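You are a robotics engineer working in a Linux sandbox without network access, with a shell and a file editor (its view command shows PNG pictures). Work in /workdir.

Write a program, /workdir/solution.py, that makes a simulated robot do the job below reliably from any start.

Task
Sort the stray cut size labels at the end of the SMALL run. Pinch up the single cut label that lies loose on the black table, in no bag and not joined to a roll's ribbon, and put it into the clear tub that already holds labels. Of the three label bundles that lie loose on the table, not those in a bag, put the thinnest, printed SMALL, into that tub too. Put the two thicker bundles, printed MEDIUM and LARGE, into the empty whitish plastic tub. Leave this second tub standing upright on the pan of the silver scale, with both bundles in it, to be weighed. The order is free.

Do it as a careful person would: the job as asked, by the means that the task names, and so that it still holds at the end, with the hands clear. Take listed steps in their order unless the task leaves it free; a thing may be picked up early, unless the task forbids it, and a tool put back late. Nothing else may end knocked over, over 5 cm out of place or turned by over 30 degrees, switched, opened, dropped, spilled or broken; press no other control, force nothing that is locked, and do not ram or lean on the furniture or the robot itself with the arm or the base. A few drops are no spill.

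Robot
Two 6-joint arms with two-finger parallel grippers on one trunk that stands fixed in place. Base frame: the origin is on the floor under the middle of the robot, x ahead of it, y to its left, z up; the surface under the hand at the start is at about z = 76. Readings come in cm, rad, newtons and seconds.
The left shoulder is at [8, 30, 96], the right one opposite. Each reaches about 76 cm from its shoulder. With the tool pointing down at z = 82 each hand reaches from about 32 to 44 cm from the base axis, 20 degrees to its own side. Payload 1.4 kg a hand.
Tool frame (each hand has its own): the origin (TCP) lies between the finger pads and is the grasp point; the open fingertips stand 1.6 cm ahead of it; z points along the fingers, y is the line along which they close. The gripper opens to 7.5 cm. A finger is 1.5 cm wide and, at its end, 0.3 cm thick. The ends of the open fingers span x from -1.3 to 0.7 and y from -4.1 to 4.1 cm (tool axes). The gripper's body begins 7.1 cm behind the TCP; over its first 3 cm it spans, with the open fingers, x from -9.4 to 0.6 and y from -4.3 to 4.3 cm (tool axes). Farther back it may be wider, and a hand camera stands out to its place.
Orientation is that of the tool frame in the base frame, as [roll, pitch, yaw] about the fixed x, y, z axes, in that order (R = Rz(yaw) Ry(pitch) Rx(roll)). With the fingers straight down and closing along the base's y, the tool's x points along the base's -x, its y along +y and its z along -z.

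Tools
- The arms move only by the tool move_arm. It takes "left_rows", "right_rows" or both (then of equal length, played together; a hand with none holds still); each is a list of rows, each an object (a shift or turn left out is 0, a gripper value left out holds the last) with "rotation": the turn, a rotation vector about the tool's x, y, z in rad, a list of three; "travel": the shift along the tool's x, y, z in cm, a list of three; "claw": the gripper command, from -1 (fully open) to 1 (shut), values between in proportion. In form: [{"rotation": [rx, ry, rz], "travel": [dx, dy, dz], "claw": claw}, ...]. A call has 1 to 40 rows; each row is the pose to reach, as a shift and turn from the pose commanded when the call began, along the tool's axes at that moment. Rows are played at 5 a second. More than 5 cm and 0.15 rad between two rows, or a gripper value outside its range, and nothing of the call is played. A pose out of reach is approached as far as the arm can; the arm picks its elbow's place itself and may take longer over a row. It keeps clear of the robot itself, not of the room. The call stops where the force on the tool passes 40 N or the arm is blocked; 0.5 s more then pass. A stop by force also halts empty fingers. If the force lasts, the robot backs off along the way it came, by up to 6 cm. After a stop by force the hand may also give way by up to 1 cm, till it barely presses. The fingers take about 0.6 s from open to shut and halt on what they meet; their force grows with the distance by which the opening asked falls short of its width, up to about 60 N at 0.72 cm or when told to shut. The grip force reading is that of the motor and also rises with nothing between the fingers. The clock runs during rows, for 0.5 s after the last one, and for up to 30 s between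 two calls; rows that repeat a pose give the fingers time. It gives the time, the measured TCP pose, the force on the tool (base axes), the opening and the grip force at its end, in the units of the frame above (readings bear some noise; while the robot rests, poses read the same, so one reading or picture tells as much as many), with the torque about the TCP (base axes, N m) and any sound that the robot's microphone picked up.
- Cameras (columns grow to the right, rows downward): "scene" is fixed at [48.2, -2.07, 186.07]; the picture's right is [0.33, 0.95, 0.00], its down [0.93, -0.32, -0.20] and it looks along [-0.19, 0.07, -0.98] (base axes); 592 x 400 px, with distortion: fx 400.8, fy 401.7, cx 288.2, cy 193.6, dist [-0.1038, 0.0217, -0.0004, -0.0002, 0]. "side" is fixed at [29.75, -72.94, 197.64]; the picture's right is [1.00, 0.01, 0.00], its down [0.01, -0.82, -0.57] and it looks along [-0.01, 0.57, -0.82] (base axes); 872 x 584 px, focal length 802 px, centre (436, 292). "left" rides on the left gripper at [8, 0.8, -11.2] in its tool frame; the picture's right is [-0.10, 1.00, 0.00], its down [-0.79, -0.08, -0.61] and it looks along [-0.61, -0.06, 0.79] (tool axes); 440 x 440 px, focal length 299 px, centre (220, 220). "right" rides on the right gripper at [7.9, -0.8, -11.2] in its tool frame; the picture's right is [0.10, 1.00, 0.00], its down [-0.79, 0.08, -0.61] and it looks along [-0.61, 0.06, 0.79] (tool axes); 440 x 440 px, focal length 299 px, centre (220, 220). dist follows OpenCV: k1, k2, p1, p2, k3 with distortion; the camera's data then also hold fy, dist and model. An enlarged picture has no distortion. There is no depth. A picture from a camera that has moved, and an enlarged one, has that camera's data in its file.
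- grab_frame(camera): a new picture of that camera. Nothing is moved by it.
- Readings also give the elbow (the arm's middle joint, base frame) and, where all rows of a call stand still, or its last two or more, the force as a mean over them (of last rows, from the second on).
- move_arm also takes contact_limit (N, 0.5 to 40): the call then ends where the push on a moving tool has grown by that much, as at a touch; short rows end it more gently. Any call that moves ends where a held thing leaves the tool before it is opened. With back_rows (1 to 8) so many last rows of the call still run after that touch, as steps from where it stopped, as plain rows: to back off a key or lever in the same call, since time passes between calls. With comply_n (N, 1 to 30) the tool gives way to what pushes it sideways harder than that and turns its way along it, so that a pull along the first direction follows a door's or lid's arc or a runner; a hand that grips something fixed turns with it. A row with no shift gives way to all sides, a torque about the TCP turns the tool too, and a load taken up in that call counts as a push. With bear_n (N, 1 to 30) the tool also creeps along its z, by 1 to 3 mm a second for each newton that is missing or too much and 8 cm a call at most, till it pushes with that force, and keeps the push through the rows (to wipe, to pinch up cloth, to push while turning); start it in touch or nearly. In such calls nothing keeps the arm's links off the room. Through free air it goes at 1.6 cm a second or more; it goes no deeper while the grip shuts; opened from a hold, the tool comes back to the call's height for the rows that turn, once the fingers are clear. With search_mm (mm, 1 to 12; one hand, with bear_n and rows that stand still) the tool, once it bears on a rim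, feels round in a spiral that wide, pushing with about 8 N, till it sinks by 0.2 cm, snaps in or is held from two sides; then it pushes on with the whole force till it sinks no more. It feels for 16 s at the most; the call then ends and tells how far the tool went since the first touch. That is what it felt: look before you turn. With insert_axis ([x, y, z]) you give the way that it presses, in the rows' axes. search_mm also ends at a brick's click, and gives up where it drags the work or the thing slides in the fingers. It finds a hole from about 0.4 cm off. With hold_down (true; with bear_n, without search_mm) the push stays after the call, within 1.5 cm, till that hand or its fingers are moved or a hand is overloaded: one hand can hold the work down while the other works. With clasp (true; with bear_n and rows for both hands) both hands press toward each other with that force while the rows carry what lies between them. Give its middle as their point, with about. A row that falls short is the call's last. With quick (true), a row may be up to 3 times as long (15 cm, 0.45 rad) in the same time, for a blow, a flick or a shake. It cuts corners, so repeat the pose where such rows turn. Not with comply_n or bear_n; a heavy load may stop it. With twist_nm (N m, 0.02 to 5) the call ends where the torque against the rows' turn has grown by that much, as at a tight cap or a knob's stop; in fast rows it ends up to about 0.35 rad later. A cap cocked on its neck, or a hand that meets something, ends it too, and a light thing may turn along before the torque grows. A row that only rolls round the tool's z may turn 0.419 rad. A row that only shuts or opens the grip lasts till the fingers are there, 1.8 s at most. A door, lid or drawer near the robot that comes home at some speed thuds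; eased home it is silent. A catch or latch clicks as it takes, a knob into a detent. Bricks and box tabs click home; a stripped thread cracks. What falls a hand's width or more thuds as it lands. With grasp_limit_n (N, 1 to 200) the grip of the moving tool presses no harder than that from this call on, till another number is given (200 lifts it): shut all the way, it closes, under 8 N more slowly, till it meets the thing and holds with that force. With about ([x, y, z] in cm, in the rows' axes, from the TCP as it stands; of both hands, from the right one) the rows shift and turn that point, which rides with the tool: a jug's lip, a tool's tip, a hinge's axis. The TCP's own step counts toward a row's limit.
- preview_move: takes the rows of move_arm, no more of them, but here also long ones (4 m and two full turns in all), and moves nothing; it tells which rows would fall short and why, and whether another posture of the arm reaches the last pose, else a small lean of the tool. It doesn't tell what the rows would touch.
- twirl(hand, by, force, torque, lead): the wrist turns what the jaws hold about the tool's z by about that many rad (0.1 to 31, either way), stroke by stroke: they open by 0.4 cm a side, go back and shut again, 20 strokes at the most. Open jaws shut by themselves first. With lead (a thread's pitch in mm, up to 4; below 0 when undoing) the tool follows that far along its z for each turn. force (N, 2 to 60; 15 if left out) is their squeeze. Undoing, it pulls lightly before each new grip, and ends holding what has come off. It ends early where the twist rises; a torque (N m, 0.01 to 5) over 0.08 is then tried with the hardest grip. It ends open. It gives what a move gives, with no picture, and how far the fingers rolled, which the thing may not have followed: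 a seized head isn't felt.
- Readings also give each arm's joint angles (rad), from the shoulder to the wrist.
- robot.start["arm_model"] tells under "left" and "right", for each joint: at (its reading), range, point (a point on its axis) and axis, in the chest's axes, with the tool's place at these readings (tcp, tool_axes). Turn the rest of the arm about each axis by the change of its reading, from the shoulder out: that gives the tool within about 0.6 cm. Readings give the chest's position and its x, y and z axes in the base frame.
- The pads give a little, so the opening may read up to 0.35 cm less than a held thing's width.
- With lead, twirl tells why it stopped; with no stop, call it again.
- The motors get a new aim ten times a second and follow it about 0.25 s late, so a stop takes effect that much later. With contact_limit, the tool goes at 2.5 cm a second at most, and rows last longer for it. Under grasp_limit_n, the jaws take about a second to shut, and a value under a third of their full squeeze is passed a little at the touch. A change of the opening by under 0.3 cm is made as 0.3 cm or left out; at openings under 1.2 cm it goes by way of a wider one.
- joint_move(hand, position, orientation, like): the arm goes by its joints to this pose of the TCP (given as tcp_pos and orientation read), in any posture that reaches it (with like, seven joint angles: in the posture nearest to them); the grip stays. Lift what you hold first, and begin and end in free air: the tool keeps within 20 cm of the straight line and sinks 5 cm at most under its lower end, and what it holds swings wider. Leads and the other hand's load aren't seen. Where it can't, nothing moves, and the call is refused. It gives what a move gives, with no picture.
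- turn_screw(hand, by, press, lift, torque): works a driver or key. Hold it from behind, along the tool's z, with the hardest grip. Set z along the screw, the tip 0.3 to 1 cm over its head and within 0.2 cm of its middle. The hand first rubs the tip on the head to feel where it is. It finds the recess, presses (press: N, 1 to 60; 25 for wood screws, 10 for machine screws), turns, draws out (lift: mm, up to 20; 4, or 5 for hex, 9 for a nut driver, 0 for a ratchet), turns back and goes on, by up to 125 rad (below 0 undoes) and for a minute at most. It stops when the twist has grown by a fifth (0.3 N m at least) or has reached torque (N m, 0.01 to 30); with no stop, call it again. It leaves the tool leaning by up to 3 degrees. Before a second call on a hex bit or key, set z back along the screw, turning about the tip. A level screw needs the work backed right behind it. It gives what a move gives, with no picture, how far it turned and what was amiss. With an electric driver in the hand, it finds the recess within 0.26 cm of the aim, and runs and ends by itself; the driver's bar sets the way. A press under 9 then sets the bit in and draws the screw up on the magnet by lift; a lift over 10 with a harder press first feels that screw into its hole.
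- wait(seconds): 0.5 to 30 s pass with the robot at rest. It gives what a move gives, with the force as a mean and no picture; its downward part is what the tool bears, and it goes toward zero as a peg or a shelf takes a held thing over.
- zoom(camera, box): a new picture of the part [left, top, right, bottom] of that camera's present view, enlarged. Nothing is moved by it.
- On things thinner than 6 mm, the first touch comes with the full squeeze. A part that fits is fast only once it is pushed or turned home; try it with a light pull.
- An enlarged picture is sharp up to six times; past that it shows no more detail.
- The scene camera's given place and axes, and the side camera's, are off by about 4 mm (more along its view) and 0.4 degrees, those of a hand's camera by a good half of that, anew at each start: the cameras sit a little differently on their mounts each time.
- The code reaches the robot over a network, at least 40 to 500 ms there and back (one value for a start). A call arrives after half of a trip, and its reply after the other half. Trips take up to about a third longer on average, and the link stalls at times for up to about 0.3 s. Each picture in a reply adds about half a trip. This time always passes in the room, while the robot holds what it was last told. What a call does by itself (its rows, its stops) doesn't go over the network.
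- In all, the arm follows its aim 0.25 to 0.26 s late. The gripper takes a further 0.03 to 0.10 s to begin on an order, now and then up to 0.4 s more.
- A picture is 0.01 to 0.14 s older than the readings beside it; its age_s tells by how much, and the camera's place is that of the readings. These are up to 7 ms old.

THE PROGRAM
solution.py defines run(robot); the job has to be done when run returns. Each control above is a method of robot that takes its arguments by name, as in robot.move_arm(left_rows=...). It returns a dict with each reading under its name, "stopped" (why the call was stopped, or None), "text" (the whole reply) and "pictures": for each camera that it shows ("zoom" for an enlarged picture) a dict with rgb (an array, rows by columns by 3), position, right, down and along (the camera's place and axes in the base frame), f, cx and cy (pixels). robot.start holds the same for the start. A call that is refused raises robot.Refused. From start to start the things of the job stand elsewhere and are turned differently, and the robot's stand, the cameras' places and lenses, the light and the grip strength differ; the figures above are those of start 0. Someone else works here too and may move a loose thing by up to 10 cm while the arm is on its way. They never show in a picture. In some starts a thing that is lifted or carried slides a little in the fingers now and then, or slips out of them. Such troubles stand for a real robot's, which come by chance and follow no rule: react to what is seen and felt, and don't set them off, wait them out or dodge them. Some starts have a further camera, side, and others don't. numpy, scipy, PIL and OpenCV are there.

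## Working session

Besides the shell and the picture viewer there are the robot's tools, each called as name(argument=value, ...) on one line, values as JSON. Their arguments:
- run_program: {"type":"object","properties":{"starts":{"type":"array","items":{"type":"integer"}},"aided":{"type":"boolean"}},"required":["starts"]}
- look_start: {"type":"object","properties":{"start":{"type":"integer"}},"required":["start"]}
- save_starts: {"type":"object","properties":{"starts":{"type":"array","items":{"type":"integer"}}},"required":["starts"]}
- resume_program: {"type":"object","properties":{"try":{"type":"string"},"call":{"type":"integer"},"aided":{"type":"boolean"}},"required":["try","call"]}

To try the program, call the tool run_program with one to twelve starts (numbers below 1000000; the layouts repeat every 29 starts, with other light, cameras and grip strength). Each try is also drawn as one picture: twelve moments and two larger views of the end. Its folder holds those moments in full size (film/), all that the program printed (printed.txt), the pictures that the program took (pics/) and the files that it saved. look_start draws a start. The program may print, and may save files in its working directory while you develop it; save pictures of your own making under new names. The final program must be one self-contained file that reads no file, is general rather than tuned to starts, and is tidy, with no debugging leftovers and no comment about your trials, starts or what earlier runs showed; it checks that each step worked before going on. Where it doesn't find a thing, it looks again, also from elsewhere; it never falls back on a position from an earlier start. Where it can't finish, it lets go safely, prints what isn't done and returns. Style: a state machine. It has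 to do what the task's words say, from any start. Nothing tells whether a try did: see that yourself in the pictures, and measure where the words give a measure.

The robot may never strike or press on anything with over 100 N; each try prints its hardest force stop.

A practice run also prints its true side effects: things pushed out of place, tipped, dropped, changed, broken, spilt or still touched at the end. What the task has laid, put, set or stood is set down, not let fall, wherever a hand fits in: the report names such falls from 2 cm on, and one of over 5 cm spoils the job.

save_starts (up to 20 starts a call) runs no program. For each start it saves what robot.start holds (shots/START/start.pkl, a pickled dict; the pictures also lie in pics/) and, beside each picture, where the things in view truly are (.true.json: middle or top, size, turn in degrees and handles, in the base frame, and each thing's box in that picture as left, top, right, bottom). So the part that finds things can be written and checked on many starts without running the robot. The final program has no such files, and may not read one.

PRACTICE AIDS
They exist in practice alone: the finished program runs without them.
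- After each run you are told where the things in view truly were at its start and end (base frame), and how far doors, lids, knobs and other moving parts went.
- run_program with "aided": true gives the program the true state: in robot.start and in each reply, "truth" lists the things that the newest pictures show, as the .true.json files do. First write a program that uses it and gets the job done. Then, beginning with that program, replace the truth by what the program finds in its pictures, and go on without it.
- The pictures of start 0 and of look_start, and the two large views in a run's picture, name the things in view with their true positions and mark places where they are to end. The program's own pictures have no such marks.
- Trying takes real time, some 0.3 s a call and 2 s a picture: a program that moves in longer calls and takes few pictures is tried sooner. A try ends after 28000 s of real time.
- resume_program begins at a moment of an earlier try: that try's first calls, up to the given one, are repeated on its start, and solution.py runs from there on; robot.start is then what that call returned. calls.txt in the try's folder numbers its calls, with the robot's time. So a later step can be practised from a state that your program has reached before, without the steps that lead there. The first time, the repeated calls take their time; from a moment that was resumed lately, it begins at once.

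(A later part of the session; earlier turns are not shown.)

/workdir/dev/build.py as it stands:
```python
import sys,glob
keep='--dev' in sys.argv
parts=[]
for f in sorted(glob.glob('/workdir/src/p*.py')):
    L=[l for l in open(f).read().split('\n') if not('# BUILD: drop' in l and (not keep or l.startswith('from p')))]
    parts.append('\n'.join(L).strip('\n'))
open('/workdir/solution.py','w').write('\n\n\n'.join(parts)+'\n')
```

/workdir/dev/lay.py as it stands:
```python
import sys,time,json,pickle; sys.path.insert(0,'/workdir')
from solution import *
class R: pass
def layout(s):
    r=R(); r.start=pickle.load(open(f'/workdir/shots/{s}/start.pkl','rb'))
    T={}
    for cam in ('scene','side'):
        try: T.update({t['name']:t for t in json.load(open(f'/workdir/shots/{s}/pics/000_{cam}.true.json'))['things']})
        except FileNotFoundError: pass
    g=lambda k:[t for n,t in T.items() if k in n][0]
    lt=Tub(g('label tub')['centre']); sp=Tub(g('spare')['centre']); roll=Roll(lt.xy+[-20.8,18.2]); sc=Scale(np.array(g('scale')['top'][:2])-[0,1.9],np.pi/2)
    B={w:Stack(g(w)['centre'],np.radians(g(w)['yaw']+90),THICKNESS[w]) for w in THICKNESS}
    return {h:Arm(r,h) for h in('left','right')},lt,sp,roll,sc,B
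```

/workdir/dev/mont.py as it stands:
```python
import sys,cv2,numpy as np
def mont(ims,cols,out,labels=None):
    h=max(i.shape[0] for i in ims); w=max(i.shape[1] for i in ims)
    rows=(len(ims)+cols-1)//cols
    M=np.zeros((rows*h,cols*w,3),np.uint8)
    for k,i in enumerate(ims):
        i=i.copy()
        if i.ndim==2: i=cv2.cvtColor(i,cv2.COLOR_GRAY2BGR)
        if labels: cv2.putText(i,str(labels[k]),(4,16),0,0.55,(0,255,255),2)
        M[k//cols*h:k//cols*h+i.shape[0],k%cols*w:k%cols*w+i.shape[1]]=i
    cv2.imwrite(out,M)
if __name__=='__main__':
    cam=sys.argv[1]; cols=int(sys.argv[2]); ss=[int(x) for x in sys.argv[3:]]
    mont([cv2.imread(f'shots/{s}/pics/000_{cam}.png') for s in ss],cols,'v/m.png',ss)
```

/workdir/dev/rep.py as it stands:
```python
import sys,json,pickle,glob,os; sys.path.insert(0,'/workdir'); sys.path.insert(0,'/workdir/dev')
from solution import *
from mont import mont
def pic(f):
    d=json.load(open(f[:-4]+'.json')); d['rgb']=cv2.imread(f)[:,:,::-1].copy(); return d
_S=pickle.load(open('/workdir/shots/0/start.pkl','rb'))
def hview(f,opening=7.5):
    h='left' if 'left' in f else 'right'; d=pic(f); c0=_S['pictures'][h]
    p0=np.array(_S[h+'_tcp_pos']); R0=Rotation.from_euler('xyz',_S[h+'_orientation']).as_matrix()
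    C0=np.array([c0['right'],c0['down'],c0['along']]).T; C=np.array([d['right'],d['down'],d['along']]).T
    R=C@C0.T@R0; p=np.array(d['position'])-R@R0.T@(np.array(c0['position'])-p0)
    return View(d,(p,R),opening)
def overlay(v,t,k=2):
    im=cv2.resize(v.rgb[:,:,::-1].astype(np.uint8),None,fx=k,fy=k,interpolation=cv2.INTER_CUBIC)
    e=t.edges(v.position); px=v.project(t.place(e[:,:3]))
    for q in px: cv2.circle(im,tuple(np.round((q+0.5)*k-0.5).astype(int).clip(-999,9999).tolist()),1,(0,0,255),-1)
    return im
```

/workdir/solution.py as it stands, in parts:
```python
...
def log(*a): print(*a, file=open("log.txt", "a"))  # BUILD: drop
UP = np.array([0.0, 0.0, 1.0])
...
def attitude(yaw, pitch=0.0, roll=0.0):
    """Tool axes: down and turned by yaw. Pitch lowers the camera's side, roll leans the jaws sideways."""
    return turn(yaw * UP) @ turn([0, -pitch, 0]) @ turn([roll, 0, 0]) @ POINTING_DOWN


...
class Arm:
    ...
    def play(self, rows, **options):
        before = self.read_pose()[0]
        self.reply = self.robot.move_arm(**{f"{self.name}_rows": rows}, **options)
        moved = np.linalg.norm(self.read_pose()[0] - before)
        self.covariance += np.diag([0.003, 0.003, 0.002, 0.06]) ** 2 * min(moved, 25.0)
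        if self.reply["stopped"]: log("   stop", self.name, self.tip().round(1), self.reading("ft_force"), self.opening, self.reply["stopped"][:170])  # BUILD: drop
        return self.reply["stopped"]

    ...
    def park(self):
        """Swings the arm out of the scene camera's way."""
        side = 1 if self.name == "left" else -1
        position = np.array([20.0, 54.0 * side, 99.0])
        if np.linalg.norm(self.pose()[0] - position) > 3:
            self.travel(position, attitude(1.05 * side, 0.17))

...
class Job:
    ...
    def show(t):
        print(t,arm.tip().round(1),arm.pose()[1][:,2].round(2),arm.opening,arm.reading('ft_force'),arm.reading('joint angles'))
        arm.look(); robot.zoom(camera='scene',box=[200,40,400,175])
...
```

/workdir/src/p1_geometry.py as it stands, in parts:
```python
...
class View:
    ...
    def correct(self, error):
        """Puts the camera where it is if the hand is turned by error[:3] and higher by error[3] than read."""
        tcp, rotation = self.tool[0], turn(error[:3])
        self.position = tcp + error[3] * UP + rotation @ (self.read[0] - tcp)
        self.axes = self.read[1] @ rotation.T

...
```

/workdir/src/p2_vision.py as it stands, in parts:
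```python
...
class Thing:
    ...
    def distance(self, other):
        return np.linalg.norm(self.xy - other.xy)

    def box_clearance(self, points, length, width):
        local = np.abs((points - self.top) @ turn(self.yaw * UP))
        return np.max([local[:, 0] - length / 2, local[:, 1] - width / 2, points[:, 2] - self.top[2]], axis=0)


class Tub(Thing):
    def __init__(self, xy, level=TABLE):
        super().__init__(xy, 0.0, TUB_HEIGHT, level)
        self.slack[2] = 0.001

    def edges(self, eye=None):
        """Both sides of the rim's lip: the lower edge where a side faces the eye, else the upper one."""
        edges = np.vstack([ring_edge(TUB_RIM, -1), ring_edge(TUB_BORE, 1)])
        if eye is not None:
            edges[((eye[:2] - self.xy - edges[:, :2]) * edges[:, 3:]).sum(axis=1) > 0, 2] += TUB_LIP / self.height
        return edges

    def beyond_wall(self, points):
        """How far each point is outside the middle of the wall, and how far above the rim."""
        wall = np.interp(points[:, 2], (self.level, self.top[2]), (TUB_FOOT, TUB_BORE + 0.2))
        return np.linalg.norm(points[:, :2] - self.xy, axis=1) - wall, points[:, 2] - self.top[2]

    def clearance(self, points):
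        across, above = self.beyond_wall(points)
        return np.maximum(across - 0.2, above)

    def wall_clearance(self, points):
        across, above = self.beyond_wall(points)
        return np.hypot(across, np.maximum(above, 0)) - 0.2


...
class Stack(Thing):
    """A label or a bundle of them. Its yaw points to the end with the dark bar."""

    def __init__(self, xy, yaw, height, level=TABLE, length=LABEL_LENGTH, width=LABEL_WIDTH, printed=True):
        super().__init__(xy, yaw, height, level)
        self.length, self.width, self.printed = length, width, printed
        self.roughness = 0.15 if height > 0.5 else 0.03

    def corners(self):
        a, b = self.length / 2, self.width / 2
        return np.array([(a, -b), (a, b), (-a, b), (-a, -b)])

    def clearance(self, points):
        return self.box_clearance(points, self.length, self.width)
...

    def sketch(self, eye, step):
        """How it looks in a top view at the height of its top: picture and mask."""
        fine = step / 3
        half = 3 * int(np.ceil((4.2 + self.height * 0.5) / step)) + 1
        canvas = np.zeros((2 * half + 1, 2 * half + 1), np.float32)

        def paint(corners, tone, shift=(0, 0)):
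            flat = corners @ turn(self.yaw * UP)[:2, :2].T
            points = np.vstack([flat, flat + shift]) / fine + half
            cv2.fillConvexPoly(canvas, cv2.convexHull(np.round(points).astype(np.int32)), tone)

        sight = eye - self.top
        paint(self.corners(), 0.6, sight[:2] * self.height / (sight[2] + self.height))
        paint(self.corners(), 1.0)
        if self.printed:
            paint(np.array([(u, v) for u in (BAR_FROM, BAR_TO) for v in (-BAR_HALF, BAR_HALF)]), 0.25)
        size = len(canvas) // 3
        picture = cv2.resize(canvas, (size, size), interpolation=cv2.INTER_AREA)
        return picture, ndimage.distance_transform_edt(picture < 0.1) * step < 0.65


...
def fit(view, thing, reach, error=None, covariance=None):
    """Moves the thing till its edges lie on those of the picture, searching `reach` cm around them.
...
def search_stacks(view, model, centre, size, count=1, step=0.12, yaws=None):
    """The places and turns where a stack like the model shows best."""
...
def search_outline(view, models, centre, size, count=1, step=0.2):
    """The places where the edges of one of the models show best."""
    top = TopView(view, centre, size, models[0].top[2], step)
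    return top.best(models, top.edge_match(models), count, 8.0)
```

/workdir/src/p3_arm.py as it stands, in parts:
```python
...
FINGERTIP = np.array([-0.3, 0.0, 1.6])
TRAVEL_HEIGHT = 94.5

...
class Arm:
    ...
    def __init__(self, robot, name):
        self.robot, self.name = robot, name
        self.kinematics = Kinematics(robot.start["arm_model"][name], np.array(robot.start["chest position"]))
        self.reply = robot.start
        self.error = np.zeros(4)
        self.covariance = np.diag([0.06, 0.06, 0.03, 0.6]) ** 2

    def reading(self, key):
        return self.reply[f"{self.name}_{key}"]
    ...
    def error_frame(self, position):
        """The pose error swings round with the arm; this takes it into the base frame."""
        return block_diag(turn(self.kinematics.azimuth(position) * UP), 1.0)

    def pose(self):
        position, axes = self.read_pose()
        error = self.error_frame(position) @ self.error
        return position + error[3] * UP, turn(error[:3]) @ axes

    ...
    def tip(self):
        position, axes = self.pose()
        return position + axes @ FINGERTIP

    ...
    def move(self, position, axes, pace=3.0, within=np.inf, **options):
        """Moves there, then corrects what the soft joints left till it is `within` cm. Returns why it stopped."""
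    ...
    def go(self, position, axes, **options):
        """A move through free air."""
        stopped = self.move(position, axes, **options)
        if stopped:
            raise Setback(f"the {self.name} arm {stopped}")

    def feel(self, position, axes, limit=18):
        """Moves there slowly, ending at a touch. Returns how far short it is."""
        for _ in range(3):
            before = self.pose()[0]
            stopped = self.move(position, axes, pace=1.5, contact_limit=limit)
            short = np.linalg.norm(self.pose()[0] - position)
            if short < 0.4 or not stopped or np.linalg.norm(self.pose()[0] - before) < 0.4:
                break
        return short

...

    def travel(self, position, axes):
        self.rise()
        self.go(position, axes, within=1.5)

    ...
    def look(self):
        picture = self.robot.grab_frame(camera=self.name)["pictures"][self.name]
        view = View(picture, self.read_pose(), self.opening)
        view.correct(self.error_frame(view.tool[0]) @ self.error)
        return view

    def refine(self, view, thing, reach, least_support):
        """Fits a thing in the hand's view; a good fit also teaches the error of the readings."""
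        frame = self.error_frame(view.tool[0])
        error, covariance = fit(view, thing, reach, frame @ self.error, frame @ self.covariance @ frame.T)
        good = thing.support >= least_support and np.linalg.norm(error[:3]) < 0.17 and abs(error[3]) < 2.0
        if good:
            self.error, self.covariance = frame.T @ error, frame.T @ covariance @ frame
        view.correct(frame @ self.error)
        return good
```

```bash
cd /workdir; sed -n '155,182p' runs/011_start3/calls.txt | tr '\n' ';'
```

```text
155 202.4 s grab_frame;156 204.2 s move_arm;157 206.0 s move_arm;158 207.3 s move_arm;159 207.5 s grab_frame;160 211.8 s move_arm;161 213.0 s move_arm;162 214.2 s move_arm;163 215.4 s move_arm;164 216.7 s move_arm;165 217.9 s move_arm;166 218.2 s zoom;167 219.9 s move_arm;168 221.2 s move_arm;169 222.3 s move_arm;170 223.8 s move_arm;171 225.9 s move_arm;172 230.2 s move_arm;173 230.5 s grab_frame;174 230.9 s zoom;175 231.3 s zoom;176 231.6 s zoom;177 232.0 s zoom;178 233.0 s zoom;179 233.6 s zoom;180 234.2 s zoom;181 234.8 s zoom;182 235.4 s zoom;
```

resume_program(try="011_start3", call=168, aided=true)

```text
start 3: the program ran to its end; ended at 228 s after 10 calls; force stops 0; side effects: none; picture: runs/012_start3/film.png
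truly, at the start (base frame, cm): single cut label middle [27.5, -20.0, 76.0], its own corners [[26.4, -16.9, 76.0], [24.2, -19.6, 76.0], [28.6, -23.1, 76.1], [30.8, -20.3, 76.0]], 100% lying open; label tub middle [47.3, -19.2, 81.9], turned -90.0 degrees; bundle of 100 SMALL labels middle [27.4, 13.6, 76.8], turned 92.0 degrees; bundle of 150 MEDIUM labels middle [27.4, 20.3, 77.2], turned 175.0 degrees; spare tub middle [40.7, 23.6, 81.9], turned -93.0 degrees; bundle of 200 LARGE labels middle [32.5, 35.7, 77.6], turned 41.0 degrees; kitchen scale pan top [59.0, 26.8, 77.8], turned 0.0 degrees; fourth label of the ribbon middle [38.1, -25.7, 80.9], its own corners [[36.0, -23.7, 80.1], [35.5, -27.2, 80.1], [40.3, -27.8, 80.3], [40.8, -24.3, 80.3]], 99% lying open; label roll middle [38.1, -25.7, 78.7], turned -97.0 degrees; brand label middle [39.5, -34.2, 76.9], its own corners [[37.5, -36.9, 76.8], [40.9, -37.1, 77.0], [41.3, -31.5, 76.5], [37.8, -31.3, 76.3]], 100% lying open; brand label middle [39.2, -33.8, 76.7], its own corners [[38.4, -30.5, 76.3], [36.0, -33.0, 76.4], [39.9, -37.0, 76.8], [42.4, -34.5, 77.0]], 100% lying open; care label middle [42.6, -32.3, 76.5], its own corners [[43.7, -35.4, 76.8], [45.9, -32.6, 76.5], [41.5, -29.2, 76.4], [39.3, -31.8, 76.2]], 100% lying open; size label middle [41.2, -32.9, 76.4], its own corners [[42.0, -29.7, 76.3], [38.7, -30.8, 76.1], [40.3, -36.1, 76.4], [43.7, -35.0, 76.7]], 100% lying open; brand label middle [40.1, -31.6, 76.1], its own corners [[43.3, -32.3, 76.1], [42.2, -29.0, 76.1], [36.8, -30.8, 76.2], [38.0, -34.1, 76.2]], 100% lying open; brand label middle [42.7, -34.8, 77.1], its own corners [[39.7, -33.6, 77.2], [40.3, -37.1, 77.1], [45.8, -36.0, 76.6], [45.2, -32.6, 76.9]], 100% lying open; care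 label middle [40.9, -35.2, 76.7], its own corners [[43.7, -33.5, 76.7], [40.6, -31.9, 76.5], [38.1, -37.0, 76.5], [41.2, -38.5, 76.7]], 100% lying open
truly, at the end (base frame, cm): single cut label middle [49.1, -19.2, 77.5], its own corners [[46.2, -18.6, 77.1], [46.6, -20.7, 76.9], [52.0, -19.8, 76.9], [51.3, -17.2, 77.5]], 91% lying open; label tub middle [47.9, -19.1, 81.9], turned -91.0 degrees; bundle of 100 SMALL labels middle [27.4, 13.6, 76.8], turned 92.0 degrees; bundle of 150 MEDIUM labels middle [27.4, 20.3, 77.2], turned 175.0 degrees; spare tub middle [59.3, 27.3, 83.7], turned -99.0 degrees; bundle of 200 LARGE labels middle [59.6, 26.8, 79.8], turned 65.0 degrees; kitchen scale pan top [59.0, 26.8, 77.8], turned 0.0 degrees; kitchen scale middle [59.0, 25.0, 76.9], turned 0.0 degrees; kitchen scale tare button middle [64.5, 16.4, 77.9], slid to -0.0 (shut 0.0, open 0.2); top thread box lid middle [71.6, 5.3, 83.7], turned to -0.0 degrees (shut 0.0, open 150.0); top thread box middle [71.6, 5.3, 82.4], turned -89.0 degrees; brand label middle [45.5, 5.3, 77.6], its own corners [[46.8, 2.2, 77.6], [48.7, 5.1, 77.1], [44.2, 8.3, 77.7], [42.2, 5.4, 78.1]], 100% lying open; care label middle [49.6, 2.2, 78.3], its own corners [[51.2, -0.6, 78.5], [52.9, 2.4, 78.2], [48.0, 5.1, 78.0], [46.3, 2.0, 78.2]], 100% lying open; middle thread box lid middle [71.7, 4.6, 81.1], turned to -0.0 degrees (shut 0.0, open 150.0); care label middle [42.2, 6.6, 78.0], its own corners [[45.3, 7.8, 78.5], [42.5, 9.9, 77.8], [39.1, 5.5, 77.6], [41.8, 3.4, 78.3]], 100% lying open; care label middle [41.5, 8.1, 76.9], its own corners [[42.7, 5.2, 78.0], [44.7, 7.8, 76.8], [40.2, 11.1, 76.1], [38.2, 8.4, 77.0]], 100% lying open
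truly, parts that move: kitchen scale tare button slides from 0 (shut) to 2 (open) mm: -0 at the start, -0 to -0 on the way, -0 at the end; top thread box lid turns from 0 (shut) to 150 (open) degrees: -0 at the start, -0 to -0 on the way, -0 at the end; middle thread box lid turns from 0 (shut) to 150 (open) degrees: -0 at the start, -0 to -0 on the way, -0 at the end; bottom thread box lid turns from 0 (shut) to 150 (open) degrees: -0 at the start, -0 to -0 on the way, -0 at the end
before [58.5 20.8 86.8] [ 0.36 -0.02 -0.93] 0.35 [1.8, 0.2, 0.2] [0.213, 1.08, 0.0, 0.609, 1.183, 1.672, -0.089]
open [58.5 20.8 86.8] [ 0.36 -0.02 -0.93] 3.05 [1.4, 0.3, 0.3] [0.213, 1.079, 0.0, 0.613, 1.182, 1.672, -0.089]
up [58.6 20.9 92.2] [ 0.43 -0.03 -0.9 ] 3.05 [-5.5, 2.1, -2.3] [0.213, 0.972, 0.0, 0.611, 1.213, 1.674, -0.091]
risen [58.6 20.9 92.2] [ 0.43 -0.03 -0.9 ] 3.05 [-5.5, 2.1, -2.3] [0.213, 0.972, 0.0, 0.611, 1.213, 1.674, -0.091]
```

```bash
cd /workdir; cat >> solution.py <<'E'
    rows=arm.rows(np.array([20.,54,99]),attitude(1.05,0.17),3.0)
    print(robot.preview_move(left_rows=rows)['text'][-400:])
    arm.play(rows[:4]); show('4 rows'); print(arm.reply['text'][-300:])
    arm.park(); show('parked')
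E
```

```text
(no output)
```

resume_program(try="011_start3", call=168, aided=true)

```text
start 3: the program ran to its end; ended at 236 s after 18 calls; force stops 0; side effects: none; picture: runs/013_start3/film.png
truly, at the start (base frame, cm): single cut label middle [27.5, -20.0, 76.0], its own corners [[26.4, -16.9, 76.0], [24.2, -19.6, 76.0], [28.6, -23.1, 76.1], [30.8, -20.3, 76.0]], 100% lying open; label tub middle [47.3, -19.2, 81.9], turned -90.0 degrees; bundle of 100 SMALL labels middle [27.4, 13.6, 76.8], turned 92.0 degrees; bundle of 150 MEDIUM labels middle [27.4, 20.3, 77.2], turned 175.0 degrees; spare tub middle [40.7, 23.6, 81.9], turned -93.0 degrees; bundle of 200 LARGE labels middle [32.5, 35.7, 77.6], turned 41.0 degrees; kitchen scale pan top [59.0, 26.8, 77.8], turned 0.0 degrees; fourth label of the ribbon middle [38.1, -25.7, 80.9], its own corners [[36.0, -23.7, 80.1], [35.5, -27.2, 80.1], [40.3, -27.8, 80.3], [40.8, -24.3, 80.3]], 99% lying open; label roll middle [38.1, -25.7, 78.7], turned -97.0 degrees; brand label middle [39.5, -34.2, 76.9], its own corners [[37.5, -36.9, 76.8], [40.9, -37.1, 77.0], [41.3, -31.5, 76.5], [37.8, -31.3, 76.3]], 100% lying open; brand label middle [39.2, -33.8, 76.7], its own corners [[38.4, -30.5, 76.3], [36.0, -33.0, 76.4], [39.9, -37.0, 76.8], [42.4, -34.5, 77.0]], 100% lying open; care label middle [42.6, -32.3, 76.5], its own corners [[43.7, -35.4, 76.8], [45.9, -32.6, 76.5], [41.5, -29.2, 76.4], [39.3, -31.8, 76.2]], 100% lying open; size label middle [41.2, -32.9, 76.4], its own corners [[42.0, -29.7, 76.3], [38.7, -30.8, 76.1], [40.3, -36.1, 76.4], [43.7, -35.0, 76.7]], 100% lying open; brand label middle [40.1, -31.6, 76.1], its own corners [[43.3, -32.3, 76.1], [42.2, -29.0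, 76.1], [36.8, -30.8, 76.2], [38.0, -34.1, 76.2]], 100% lying open; brand label middle [42.7, -34.8, 77.1], its own corners [[39.7, -33.6, 77.2], [40.3, -37.1, 77.1], [45.8, -36.0, 76.6], [45.2, -32.6, 76.9]], 100% lying open; care label middle [40.9, -35.2, 76.7], its own corners [[43.7, -33.5, 76.7], [40.6, -31.9, 76.5], [38.1, -37.0, 76.5], [41.2, -38.5, 76.7]], 100% lying open
truly, at the end (base frame, cm): single cut label middle [49.1, -19.2, 77.5], its own corners [[46.2, -18.6, 77.1], [46.6, -20.7, 76.9], [52.0, -19.8, 76.9], [51.3, -17.2, 77.5]], 91% lying open; label tub middle [47.9, -19.1, 81.9], turned -91.0 degrees; bundle of 100 SMALL labels middle [27.4, 13.6, 76.8], turned 92.0 degrees; bundle of 150 MEDIUM labels middle [27.4, 20.3, 77.2], turned 175.0 degrees; spare tub middle [59.3, 27.3, 83.7], turned -99.0 degrees; bundle of 200 LARGE labels middle [59.6, 26.8, 79.8], turned 65.0 degrees; kitchen scale pan top [59.0, 26.8, 77.8], turned 0.0 degrees; concrete weight middle [38.2, 61.1, 78.6], turned -90.0 degrees; care label middle [36.8, -42.0, 76.2], its own corners [[37.6, -45.2, 76.3], [40.1, -42.7, 76.3], [36.1, -38.7, 76.0], [33.6, -41.2, 76.1]], 100% lying open; brand label middle [33.9, -37.9, 76.1], its own corners [[33.4, -34.6, 76.0], [30.7, -36.9, 76.1], [34.4, -41.1, 76.1], [37.0, -38.9, 76.1]], 100% lying open; care label middle [38.9, -43.2, 76.2], its own corners [[41.5, -45.2, 76.0], [41.9, -41.8, 76.1], [36.3, -41.0, 76.0], [35.9, -44.6, 76.2]], 100% lying open; size label middle [35.0, -36.7, 76.8], its own corners [[34.2, -39.8, 76.7], [37.5, -38.7, 76.4], [35.8, -33.4, 77.2], [32.5, -34.5, 77.4]], 100% lying open; care label middle [33.1, -34.8, 76.7], its own corners [[30.1, -33.4, 76.6], [30.4, -36.8, 76.6], [36.0, -36.2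, 76.4], [35.6, -32.7, 76.3]], 100% lying open; size label middle [33.0, -34.9, 76.3], its own corners [[29.8, -34.2, 76.7], [30.9, -37.5, 76.5], [36.3, -35.6, 76.3], [35.1, -32.3, 76.2]], 100% lying open; care label middle [37.6, -38.6, 76.4], its own corners [[40.4, -40.3, 76.4], [40.3, -36.8, 76.6], [34.7, -37.0, 76.3], [34.8, -40.5, 76.1]], 100% lying open; care label middle [39.1, -40.0, 76.4], its own corners [[36.8, -42.4, 76.5], [40.2, -43.1, 76.5], [41.4, -37.6, 76.6], [38.0, -36.9, 76.4]], 100% lying open
truly, parts that move: kitchen scale tare button slides from 0 (shut) to 2 (open) mm: -0 at the start, -0 to -0 on the way, -0 at the end; top thread box lid turns from 0 (shut) to 150 (open) degrees: -0 at the start, -0 to -0 on the way, -0 at the end; middle thread box lid turns from 0 (shut) to 150 (open) degrees: -0 at the start, -0 to -0 on the way, -0 at the end; bottom thread box lid turns from 0 (shut) to 150 (open) degrees: -0 at the start, -0 to -0 on the way, -0 at the end
before [58.5 20.8 86.8] [ 0.36 -0.02 -0.93] 0.35 [1.8, 0.2, 0.2] [0.213, 1.08, 0.0, 0.609, 1.183, 1.672, -0.089]
open [58.5 20.8 86.8] [ 0.36 -0.02 -0.93] 3.05 [1.4, 0.3, 0.3] [0.213, 1.079, 0.0, 0.613, 1.182, 1.672, -0.089]
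up [58.3 20.9 91.5] [ 0.42 -0.03 -0.91] 3.05 [-9.4, 2.9, -4.9] [0.213, 0.965, 0.0, 0.649, 1.196, 1.674, -0.091]
risen [58.1 20.9 93.2] [ 0.4  -0.03 -0.91] 3.05 [-0.6, -0.1, 0.5] [0.213, 1.054, 0.0, 0.405, 1.367, 1.674, -0.091]
every row is in reach
4 rows [52.7 26.7 94.7] [ 0.41  0.   -0.91] 3.05 [1.9, -1.8, 0.3] [0.101, 0.616, 0.0, 1.126, 1.079, 1.658, 0.026]
_opening: 7.45
right_grip_force: 0.0
right_joint angles: [-1.044, 0.014, 0.0, 1.744, 1.19, 1.56, 0.005]
right_elbow: [7.21, -32.1, 122.4]
left joints allow a turn about the tool's z of: [2.094, -2.094]
chest position: [0.01, -0.0, 96.0]
chest axes: [[1.0, 0.0, 0.0], [0.0, 1.0, 0.0], [0.0, 0.0, 1.0]]
parked [19.6 54.  97.9] [ 0.05  0.14 -0.99] 3.05 [-2.0, -4.2, -3.8] [-1.012, 0.117, 0.0, 1.674, 1.302, 1.644, 0.028]
```

```bash
cd /workdir; python3 - <<'E'
import sys; sys.path.insert(0,'dev')
from rep import *
F=sorted(glob.glob('runs/013_start3/pics/*.png'))
F=[f for f in F if '000_' not in f][-10:]
ims=[cv2.imread(f) for f in F[0::2]+F[1::2]]
mont([cv2.resize(i,None,fx=300/i.shape[1],fy=300/i.shape[1]) for i in ims],5,'v/m.png',[os.path.basename(f) for f in F[0::2]+F[1::2]])
E
```

```text
(no output)
```

View /workdir/v/m.png

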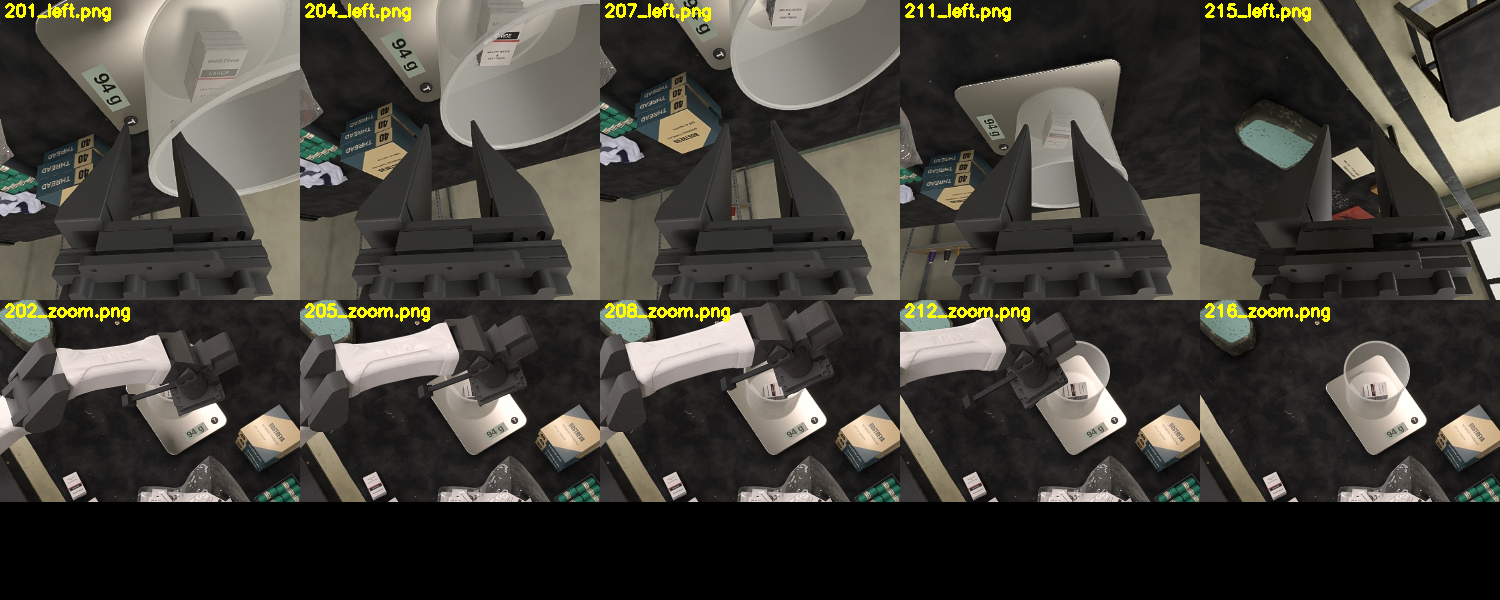

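```bash
cd /workdir; python3 dev/build.py --dev; cat > dev/t_first.py <<'E'
import sys,time; sys.path.insert(0,'/workdir/dev')
from rep import *
from lay import layout
ims=[]
for s in (0,1,2,3,5,6):
    A,lt,sp,*_=layout(s)
    for h,t0 in (('right',lt),('left',sp)):
        f=[f for f in sorted(glob.glob(f'runs/011_start{s}/pics/*{h}.png')) if '000_' not in f][0]
        v=hview(f); out=[]; T=time.time()
        for tx,ty in itertools.product((0,-0.07,0.07),repeat=2):
            e0=np.array([tx,ty,0,0]); v.correct(e0)
            t=search_outline(v,[t0],t0.xy,22)[0]
            e,c=fit(v,t,0.8,e0,np.diag([0.06,0.06,0.03,0.6])**2)
            out.append((t.support,t,e))
        b=max(out,key=lambda o:o[0]); v.correct(b[2])
        print(s,h,'%.1fs'%(time.time()-T),[round(float(o[0]),2) for o in out],(b[1].xy-t0.xy).round(1),np.degrees(b[2][:2]).round(1),b[2][3].round(2))
        if s in(3,5): ims.append(overlay(v,b[1],1)[:300])
mont(ims,4,'v/m.png')
E
python3 dev/t_first.py
```

```text
0 right 0.2s [0.8, 0.8, 0.8, 0.8, 0.8, 0.8, 0.8, 0.5, 0.8] [0.2 0.3] [-2.9  0.5] -0.46
0 left 0.2s [0.87, 0.87, 0.88, 0.87, 0.87, 0.88, 0.88, 0.57, 0.88] [-0.1 -0.6] [2.5 1.7] -0.01
1 right 0.2s [0.79, 0.79, 0.59, 0.8, 0.8, 0.58, 0.79, 0.6, 0.58] [0.7 0.2] [ 0.4 -1.2] 0.19
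1 left 0.2s [0.94, 0.94, 0.55, 0.94, 0.94, 0.93, 0.93, 0.94, 0.52] [ 0.7 -0.3] [-2.5 -0.6] 0.67
2 right 0.2s [0.84, 0.83, 0.55, 0.84, 0.83, 0.51, 0.83, 0.81, 0.55] [0.3 0. ] [ 0.2 -0.8] 0.55
2 left 0.2s [0.99, 0.99, 0.99, 0.99, 0.99, 0.99, 0.99, 0.99, 0.99] [-0.1 -0.5] [3.4 2.2] -0.1
3 right 0.2s [0.76, 0.47, 0.76, 0.76, 0.76, 0.76, 0.56, 0.45, 0.76] [0.6 0.6] [-0.3  0.9] -0.36
3 left 0.2s [0.48, 0.55, 0.48, 0.5, 0.58, 0.5, 0.48, 0.57, 0.49] [-1.3 -0. ] [-4.4 -8.9] -0.58
5 right 0.2s [0.58, 0.74, 0.58, 0.51, 0.78, 0.58, 0.56, 0.75, 0.6] [ 0.4 -0.2] [-0.6 -2.7] 0.78
5 left 0.2s [0.83, 0.83, 0.65, 0.83, 0.83, 0.84, 0.83, 0.83, 0.6] [ 0.3 -0.2] [-1.6 -2.3] 0.6
6 right 0.2s [0.84, 0.84, 0.58, 0.81, 0.84, 0.58, 0.84, 0.84, 0.58] [0.4 0.3] [ 0.6 -1.6] 0.59
6 left 0.2s [0.93, 0.53, 0.93, 0.93, 0.94, 0.93, 0.93, 0.94, 0.93] [-0.2 -0.5] [0.6 1.8] 0.1
```

View /workdir/v/m.png

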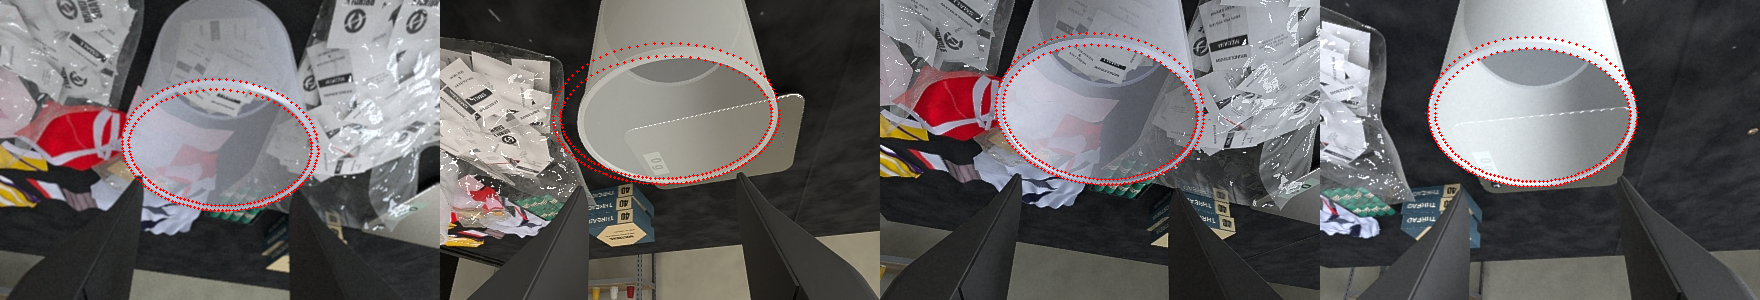

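```bash
cd /workdir; python3 - <<'E'
s=open('src/p3_arm.py').read()
s=s.replace("TRAVEL_HEIGHT = 94.5","TRAVEL_HEIGHT = 96.0")
a=s.index("    def feel("); b=s.index("    def travel(")
s=s[:a]+'''    def feel(self, position, axes, within=0.35):
        """Moves there slowly, giving up where something is in the way. Returns how far short it is."""
        short = np.inf
        for _ in range(4):
            self.move(position, axes, pace=1.5, contact_limit=16)
            before, short = short, np.linalg.norm(self.pose()[0] - position)
            if short < within or before - short < 0.15:
                break
        return short

    def shift(self, offset, **options):
        position, axes = self.pose()
        self.go(position + offset, axes, **options)

    def rise(self):
        """Draws the hand straight up, above everything on the table."""
        below = TRAVEL_HEIGHT - self.pose()[0][2]
        if below > 1.0:
            self.shift(below * UP, pace=2.0, within=1.0)

'''+s[b:]
a=s.index("    def refine(")
s=s[:a]+'''    def doubt(self):
        """Forgets how sure the error of the readings was."""
        self.covariance = np.diag([0.06, 0.06, 0.03, 0.7]) ** 2

    def sight(self, thing, tolerance, least_support):
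        """The thing as this hand sees it, if it is about where expected. This also teaches the readings' error."""
        view = self.look()
        frame = self.error_frame(view.tool[0])
        error, covariance = frame @ self.error, frame @ self.covariance @ frame.T
        spread = np.sqrt(np.diag(covariance))
        guesses = [np.zeros(4)]
        if spread[:2].max() > 0.03:
            steps = itertools.product(np.linspace(-1.6, 1.6, 5), np.linspace(-1.6, 1.6, 5), [0], (-1.2, 0, 1.2))
            guesses = sorted(np.array(list(steps)), key=np.linalg.norm)
        fits = []
        for guess, searching in [(guesses[0], False)] + [(guess, True) for guess in guesses]:
            view.correct(error + guess * spread)
            seen = thing.search(view) if searching else copy.deepcopy(thing)
            found = fit(view, seen, 0.8, error + guess * spread, covariance)
            if np.linalg.norm(found[0][:3]) < 0.2 and abs(found[0][3]) < 2.2:
                fits.append((seen, *found))
                if seen.support > thing.SURE_SUPPORT:
                    break
        if not fits:
            return None
        seen, error, covariance = max(fits, key=lambda entry: entry[0].support)
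        log("  sight", type(thing).__name__, seen.pose[:3].round(2).tolist(), "n", len(fits), "s %.2f" % seen.support, np.degrees(error[:2]).round(1), error[3].round(2), self.tip().round(1))  # BUILD: drop
        if seen.support < least_support or seen.distance(thing) > tolerance:
            return None
        self.error, self.covariance = frame.T @ error, frame.T @ covariance @ frame
        return seen
'''
s=s.replace('''        self.covariance = np.diag([0.06, 0.06, 0.03, 0.6]) ** 2

    def reading''','''        self.covariance = None
        self.doubt()

    def reading''')
s=s.replace('''        picture = self.robot.grab_frame(camera=self.name)["pictures"][self.name]
''','''        picture = self.robot.grab_frame(camera=self.name)["pictures"][self.name]
''')
open('src/p3_arm.py','w').write(s)

s=open('src/p2_vision.py').read()
s=s.replace('''class Tub(Thing):
''','''class Tub(Thing):
    SURE_SUPPORT = 0.73

''')
s=s.replace('''    def beyond_wall(self''','''    def search(self, view):
        return search_outline(view, [self], self.xy, 24)[0]

    def beyond_wall(self''')
s=s.replace('''Its yaw points to the end with the dark bar."""

''','''Its yaw points to the end with the dark bar."""

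    SURE_SUPPORT = 0.9

''')
s=s.replace('''    def sketch(self''','''    def search(self, view):
        return search_stacks(view, self, self.xy, 15, yaws=self.yaw + np.radians(np.arange(-12, 13, 4)))[0]

    def sketch(self''')
s=s.replace('''    def box_clearance(''','''    def resize(self, eye, height, level):
        """Gives it another height and level, keeping its top on the same line of sight."""
        sight = self.top - eye
        self.pose[:2] += sight[:2] * (level + height - self.top[2]) / sight[2]
        self.pose[3:] = height, level

    def box_clearance(''')
open('src/p2_vision.py','w').write(s)
E
python3 dev/build.py --dev; cat > dev/t_first.py <<'E'
import sys,time; sys.path.insert(0,'/workdir/dev')
from rep import *
from lay import layout
import solution; solution.log=print
for s in (0,1,2,3,5,6):
    A,lt,sp,*_=layout(s)
    for h,t0 in (('right',lt),('left',sp)):
        f=[f for f in sorted(glob.glob(f'runs/011_start{s}/pics/*{h}.png')) if '000_' not in f][0]
        v=hview(f); A[h].look=lambda:v; T=time.time()
        r=A[h].sight(t0,2.5,0.4); print(s,h,t0.xy,'%.1fs'%(time.time()-T))
E
python3 dev/t_first.py | paste - - | cut -c1-140
```

```text
  sight Tub [47.47, -23.89, -0.0] n 2 s 0.80 [-2.9  0.4] -0.46 [ 31.  -30.   86.9]	0 right [ 47.3 -24.2] 0.0s
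  sight Tub [40.04, 13.99, 0.0] n 1 s 0.89 [2.5 1.7] -0.02 [40.1 29.9 87. ]	0 left [40.1 14.6] 0.0s
  sight Tub [53.04, -24.03, -0.0] n 1 s 0.79 [ 0.4 -1.1] 0.19 [ 40.1 -30.2  86.8]	1 right [ 52.3 -24.2] 0.0s
  sight Tub [47.69, 16.67, 0.0] n 1 s 0.94 [-2.5 -0.5] 0.67 [40.  30.4 86.9]	1 left [47. 17.] 0.0s
  sight Tub [52.56, -24.15, 0.0] n 1 s 0.84 [ 0.2 -0.8] 0.55 [ 40.  -30.   86.8]	2 right [ 52.3 -24.2] 0.0s
  sight Tub [46.9, 16.46, 0.0] n 1 s 0.99 [3.4 2.2] -0.1 [40.2 29.7 86.9]	2 left [47. 17.] 0.0s
  sight Tub [47.92, -18.65, -0.0] n 2 s 0.76 [-0.3  0.8] -0.37 [ 40.1 -30.   86.9]	3 right [ 47.3 -19.2] 0.0s
  sight Tub [40.97, 24.15, 0.0] n 12 s 0.94 [-2.6 -5.1] 1.31 [40.2 30.1 88.1]	3 left [40.7 23.6] 0.2s
  sight Tub [52.91, -19.25, -0.0] n 1 s 0.75 [-0. -4.] 0.51 [ 39.8 -29.7  86.8]	5 right [ 52.3 -19.2] 0.0s
  sight Tub [47.21, 25.52, 0.0] n 1 s 0.83 [-1.6 -2.3] 0.6 [30.7 30.2 87.1]	5 left [46.9 25.7] 0.0s
  sight Tub [52.66, -28.88, 0.0] n 1 s 0.84 [ 0.6 -1.6] 0.59 [ 40.  -29.9  86.8]	6 right [ 52.3 -29.2] 0.0s
  sight Tub [46.8, 11.52, 0.0] n 1 s 0.93 [0.6 1.8] 0.1 [40.2 29.7 86.9]	6 left [47. 12.] 0.0s
```

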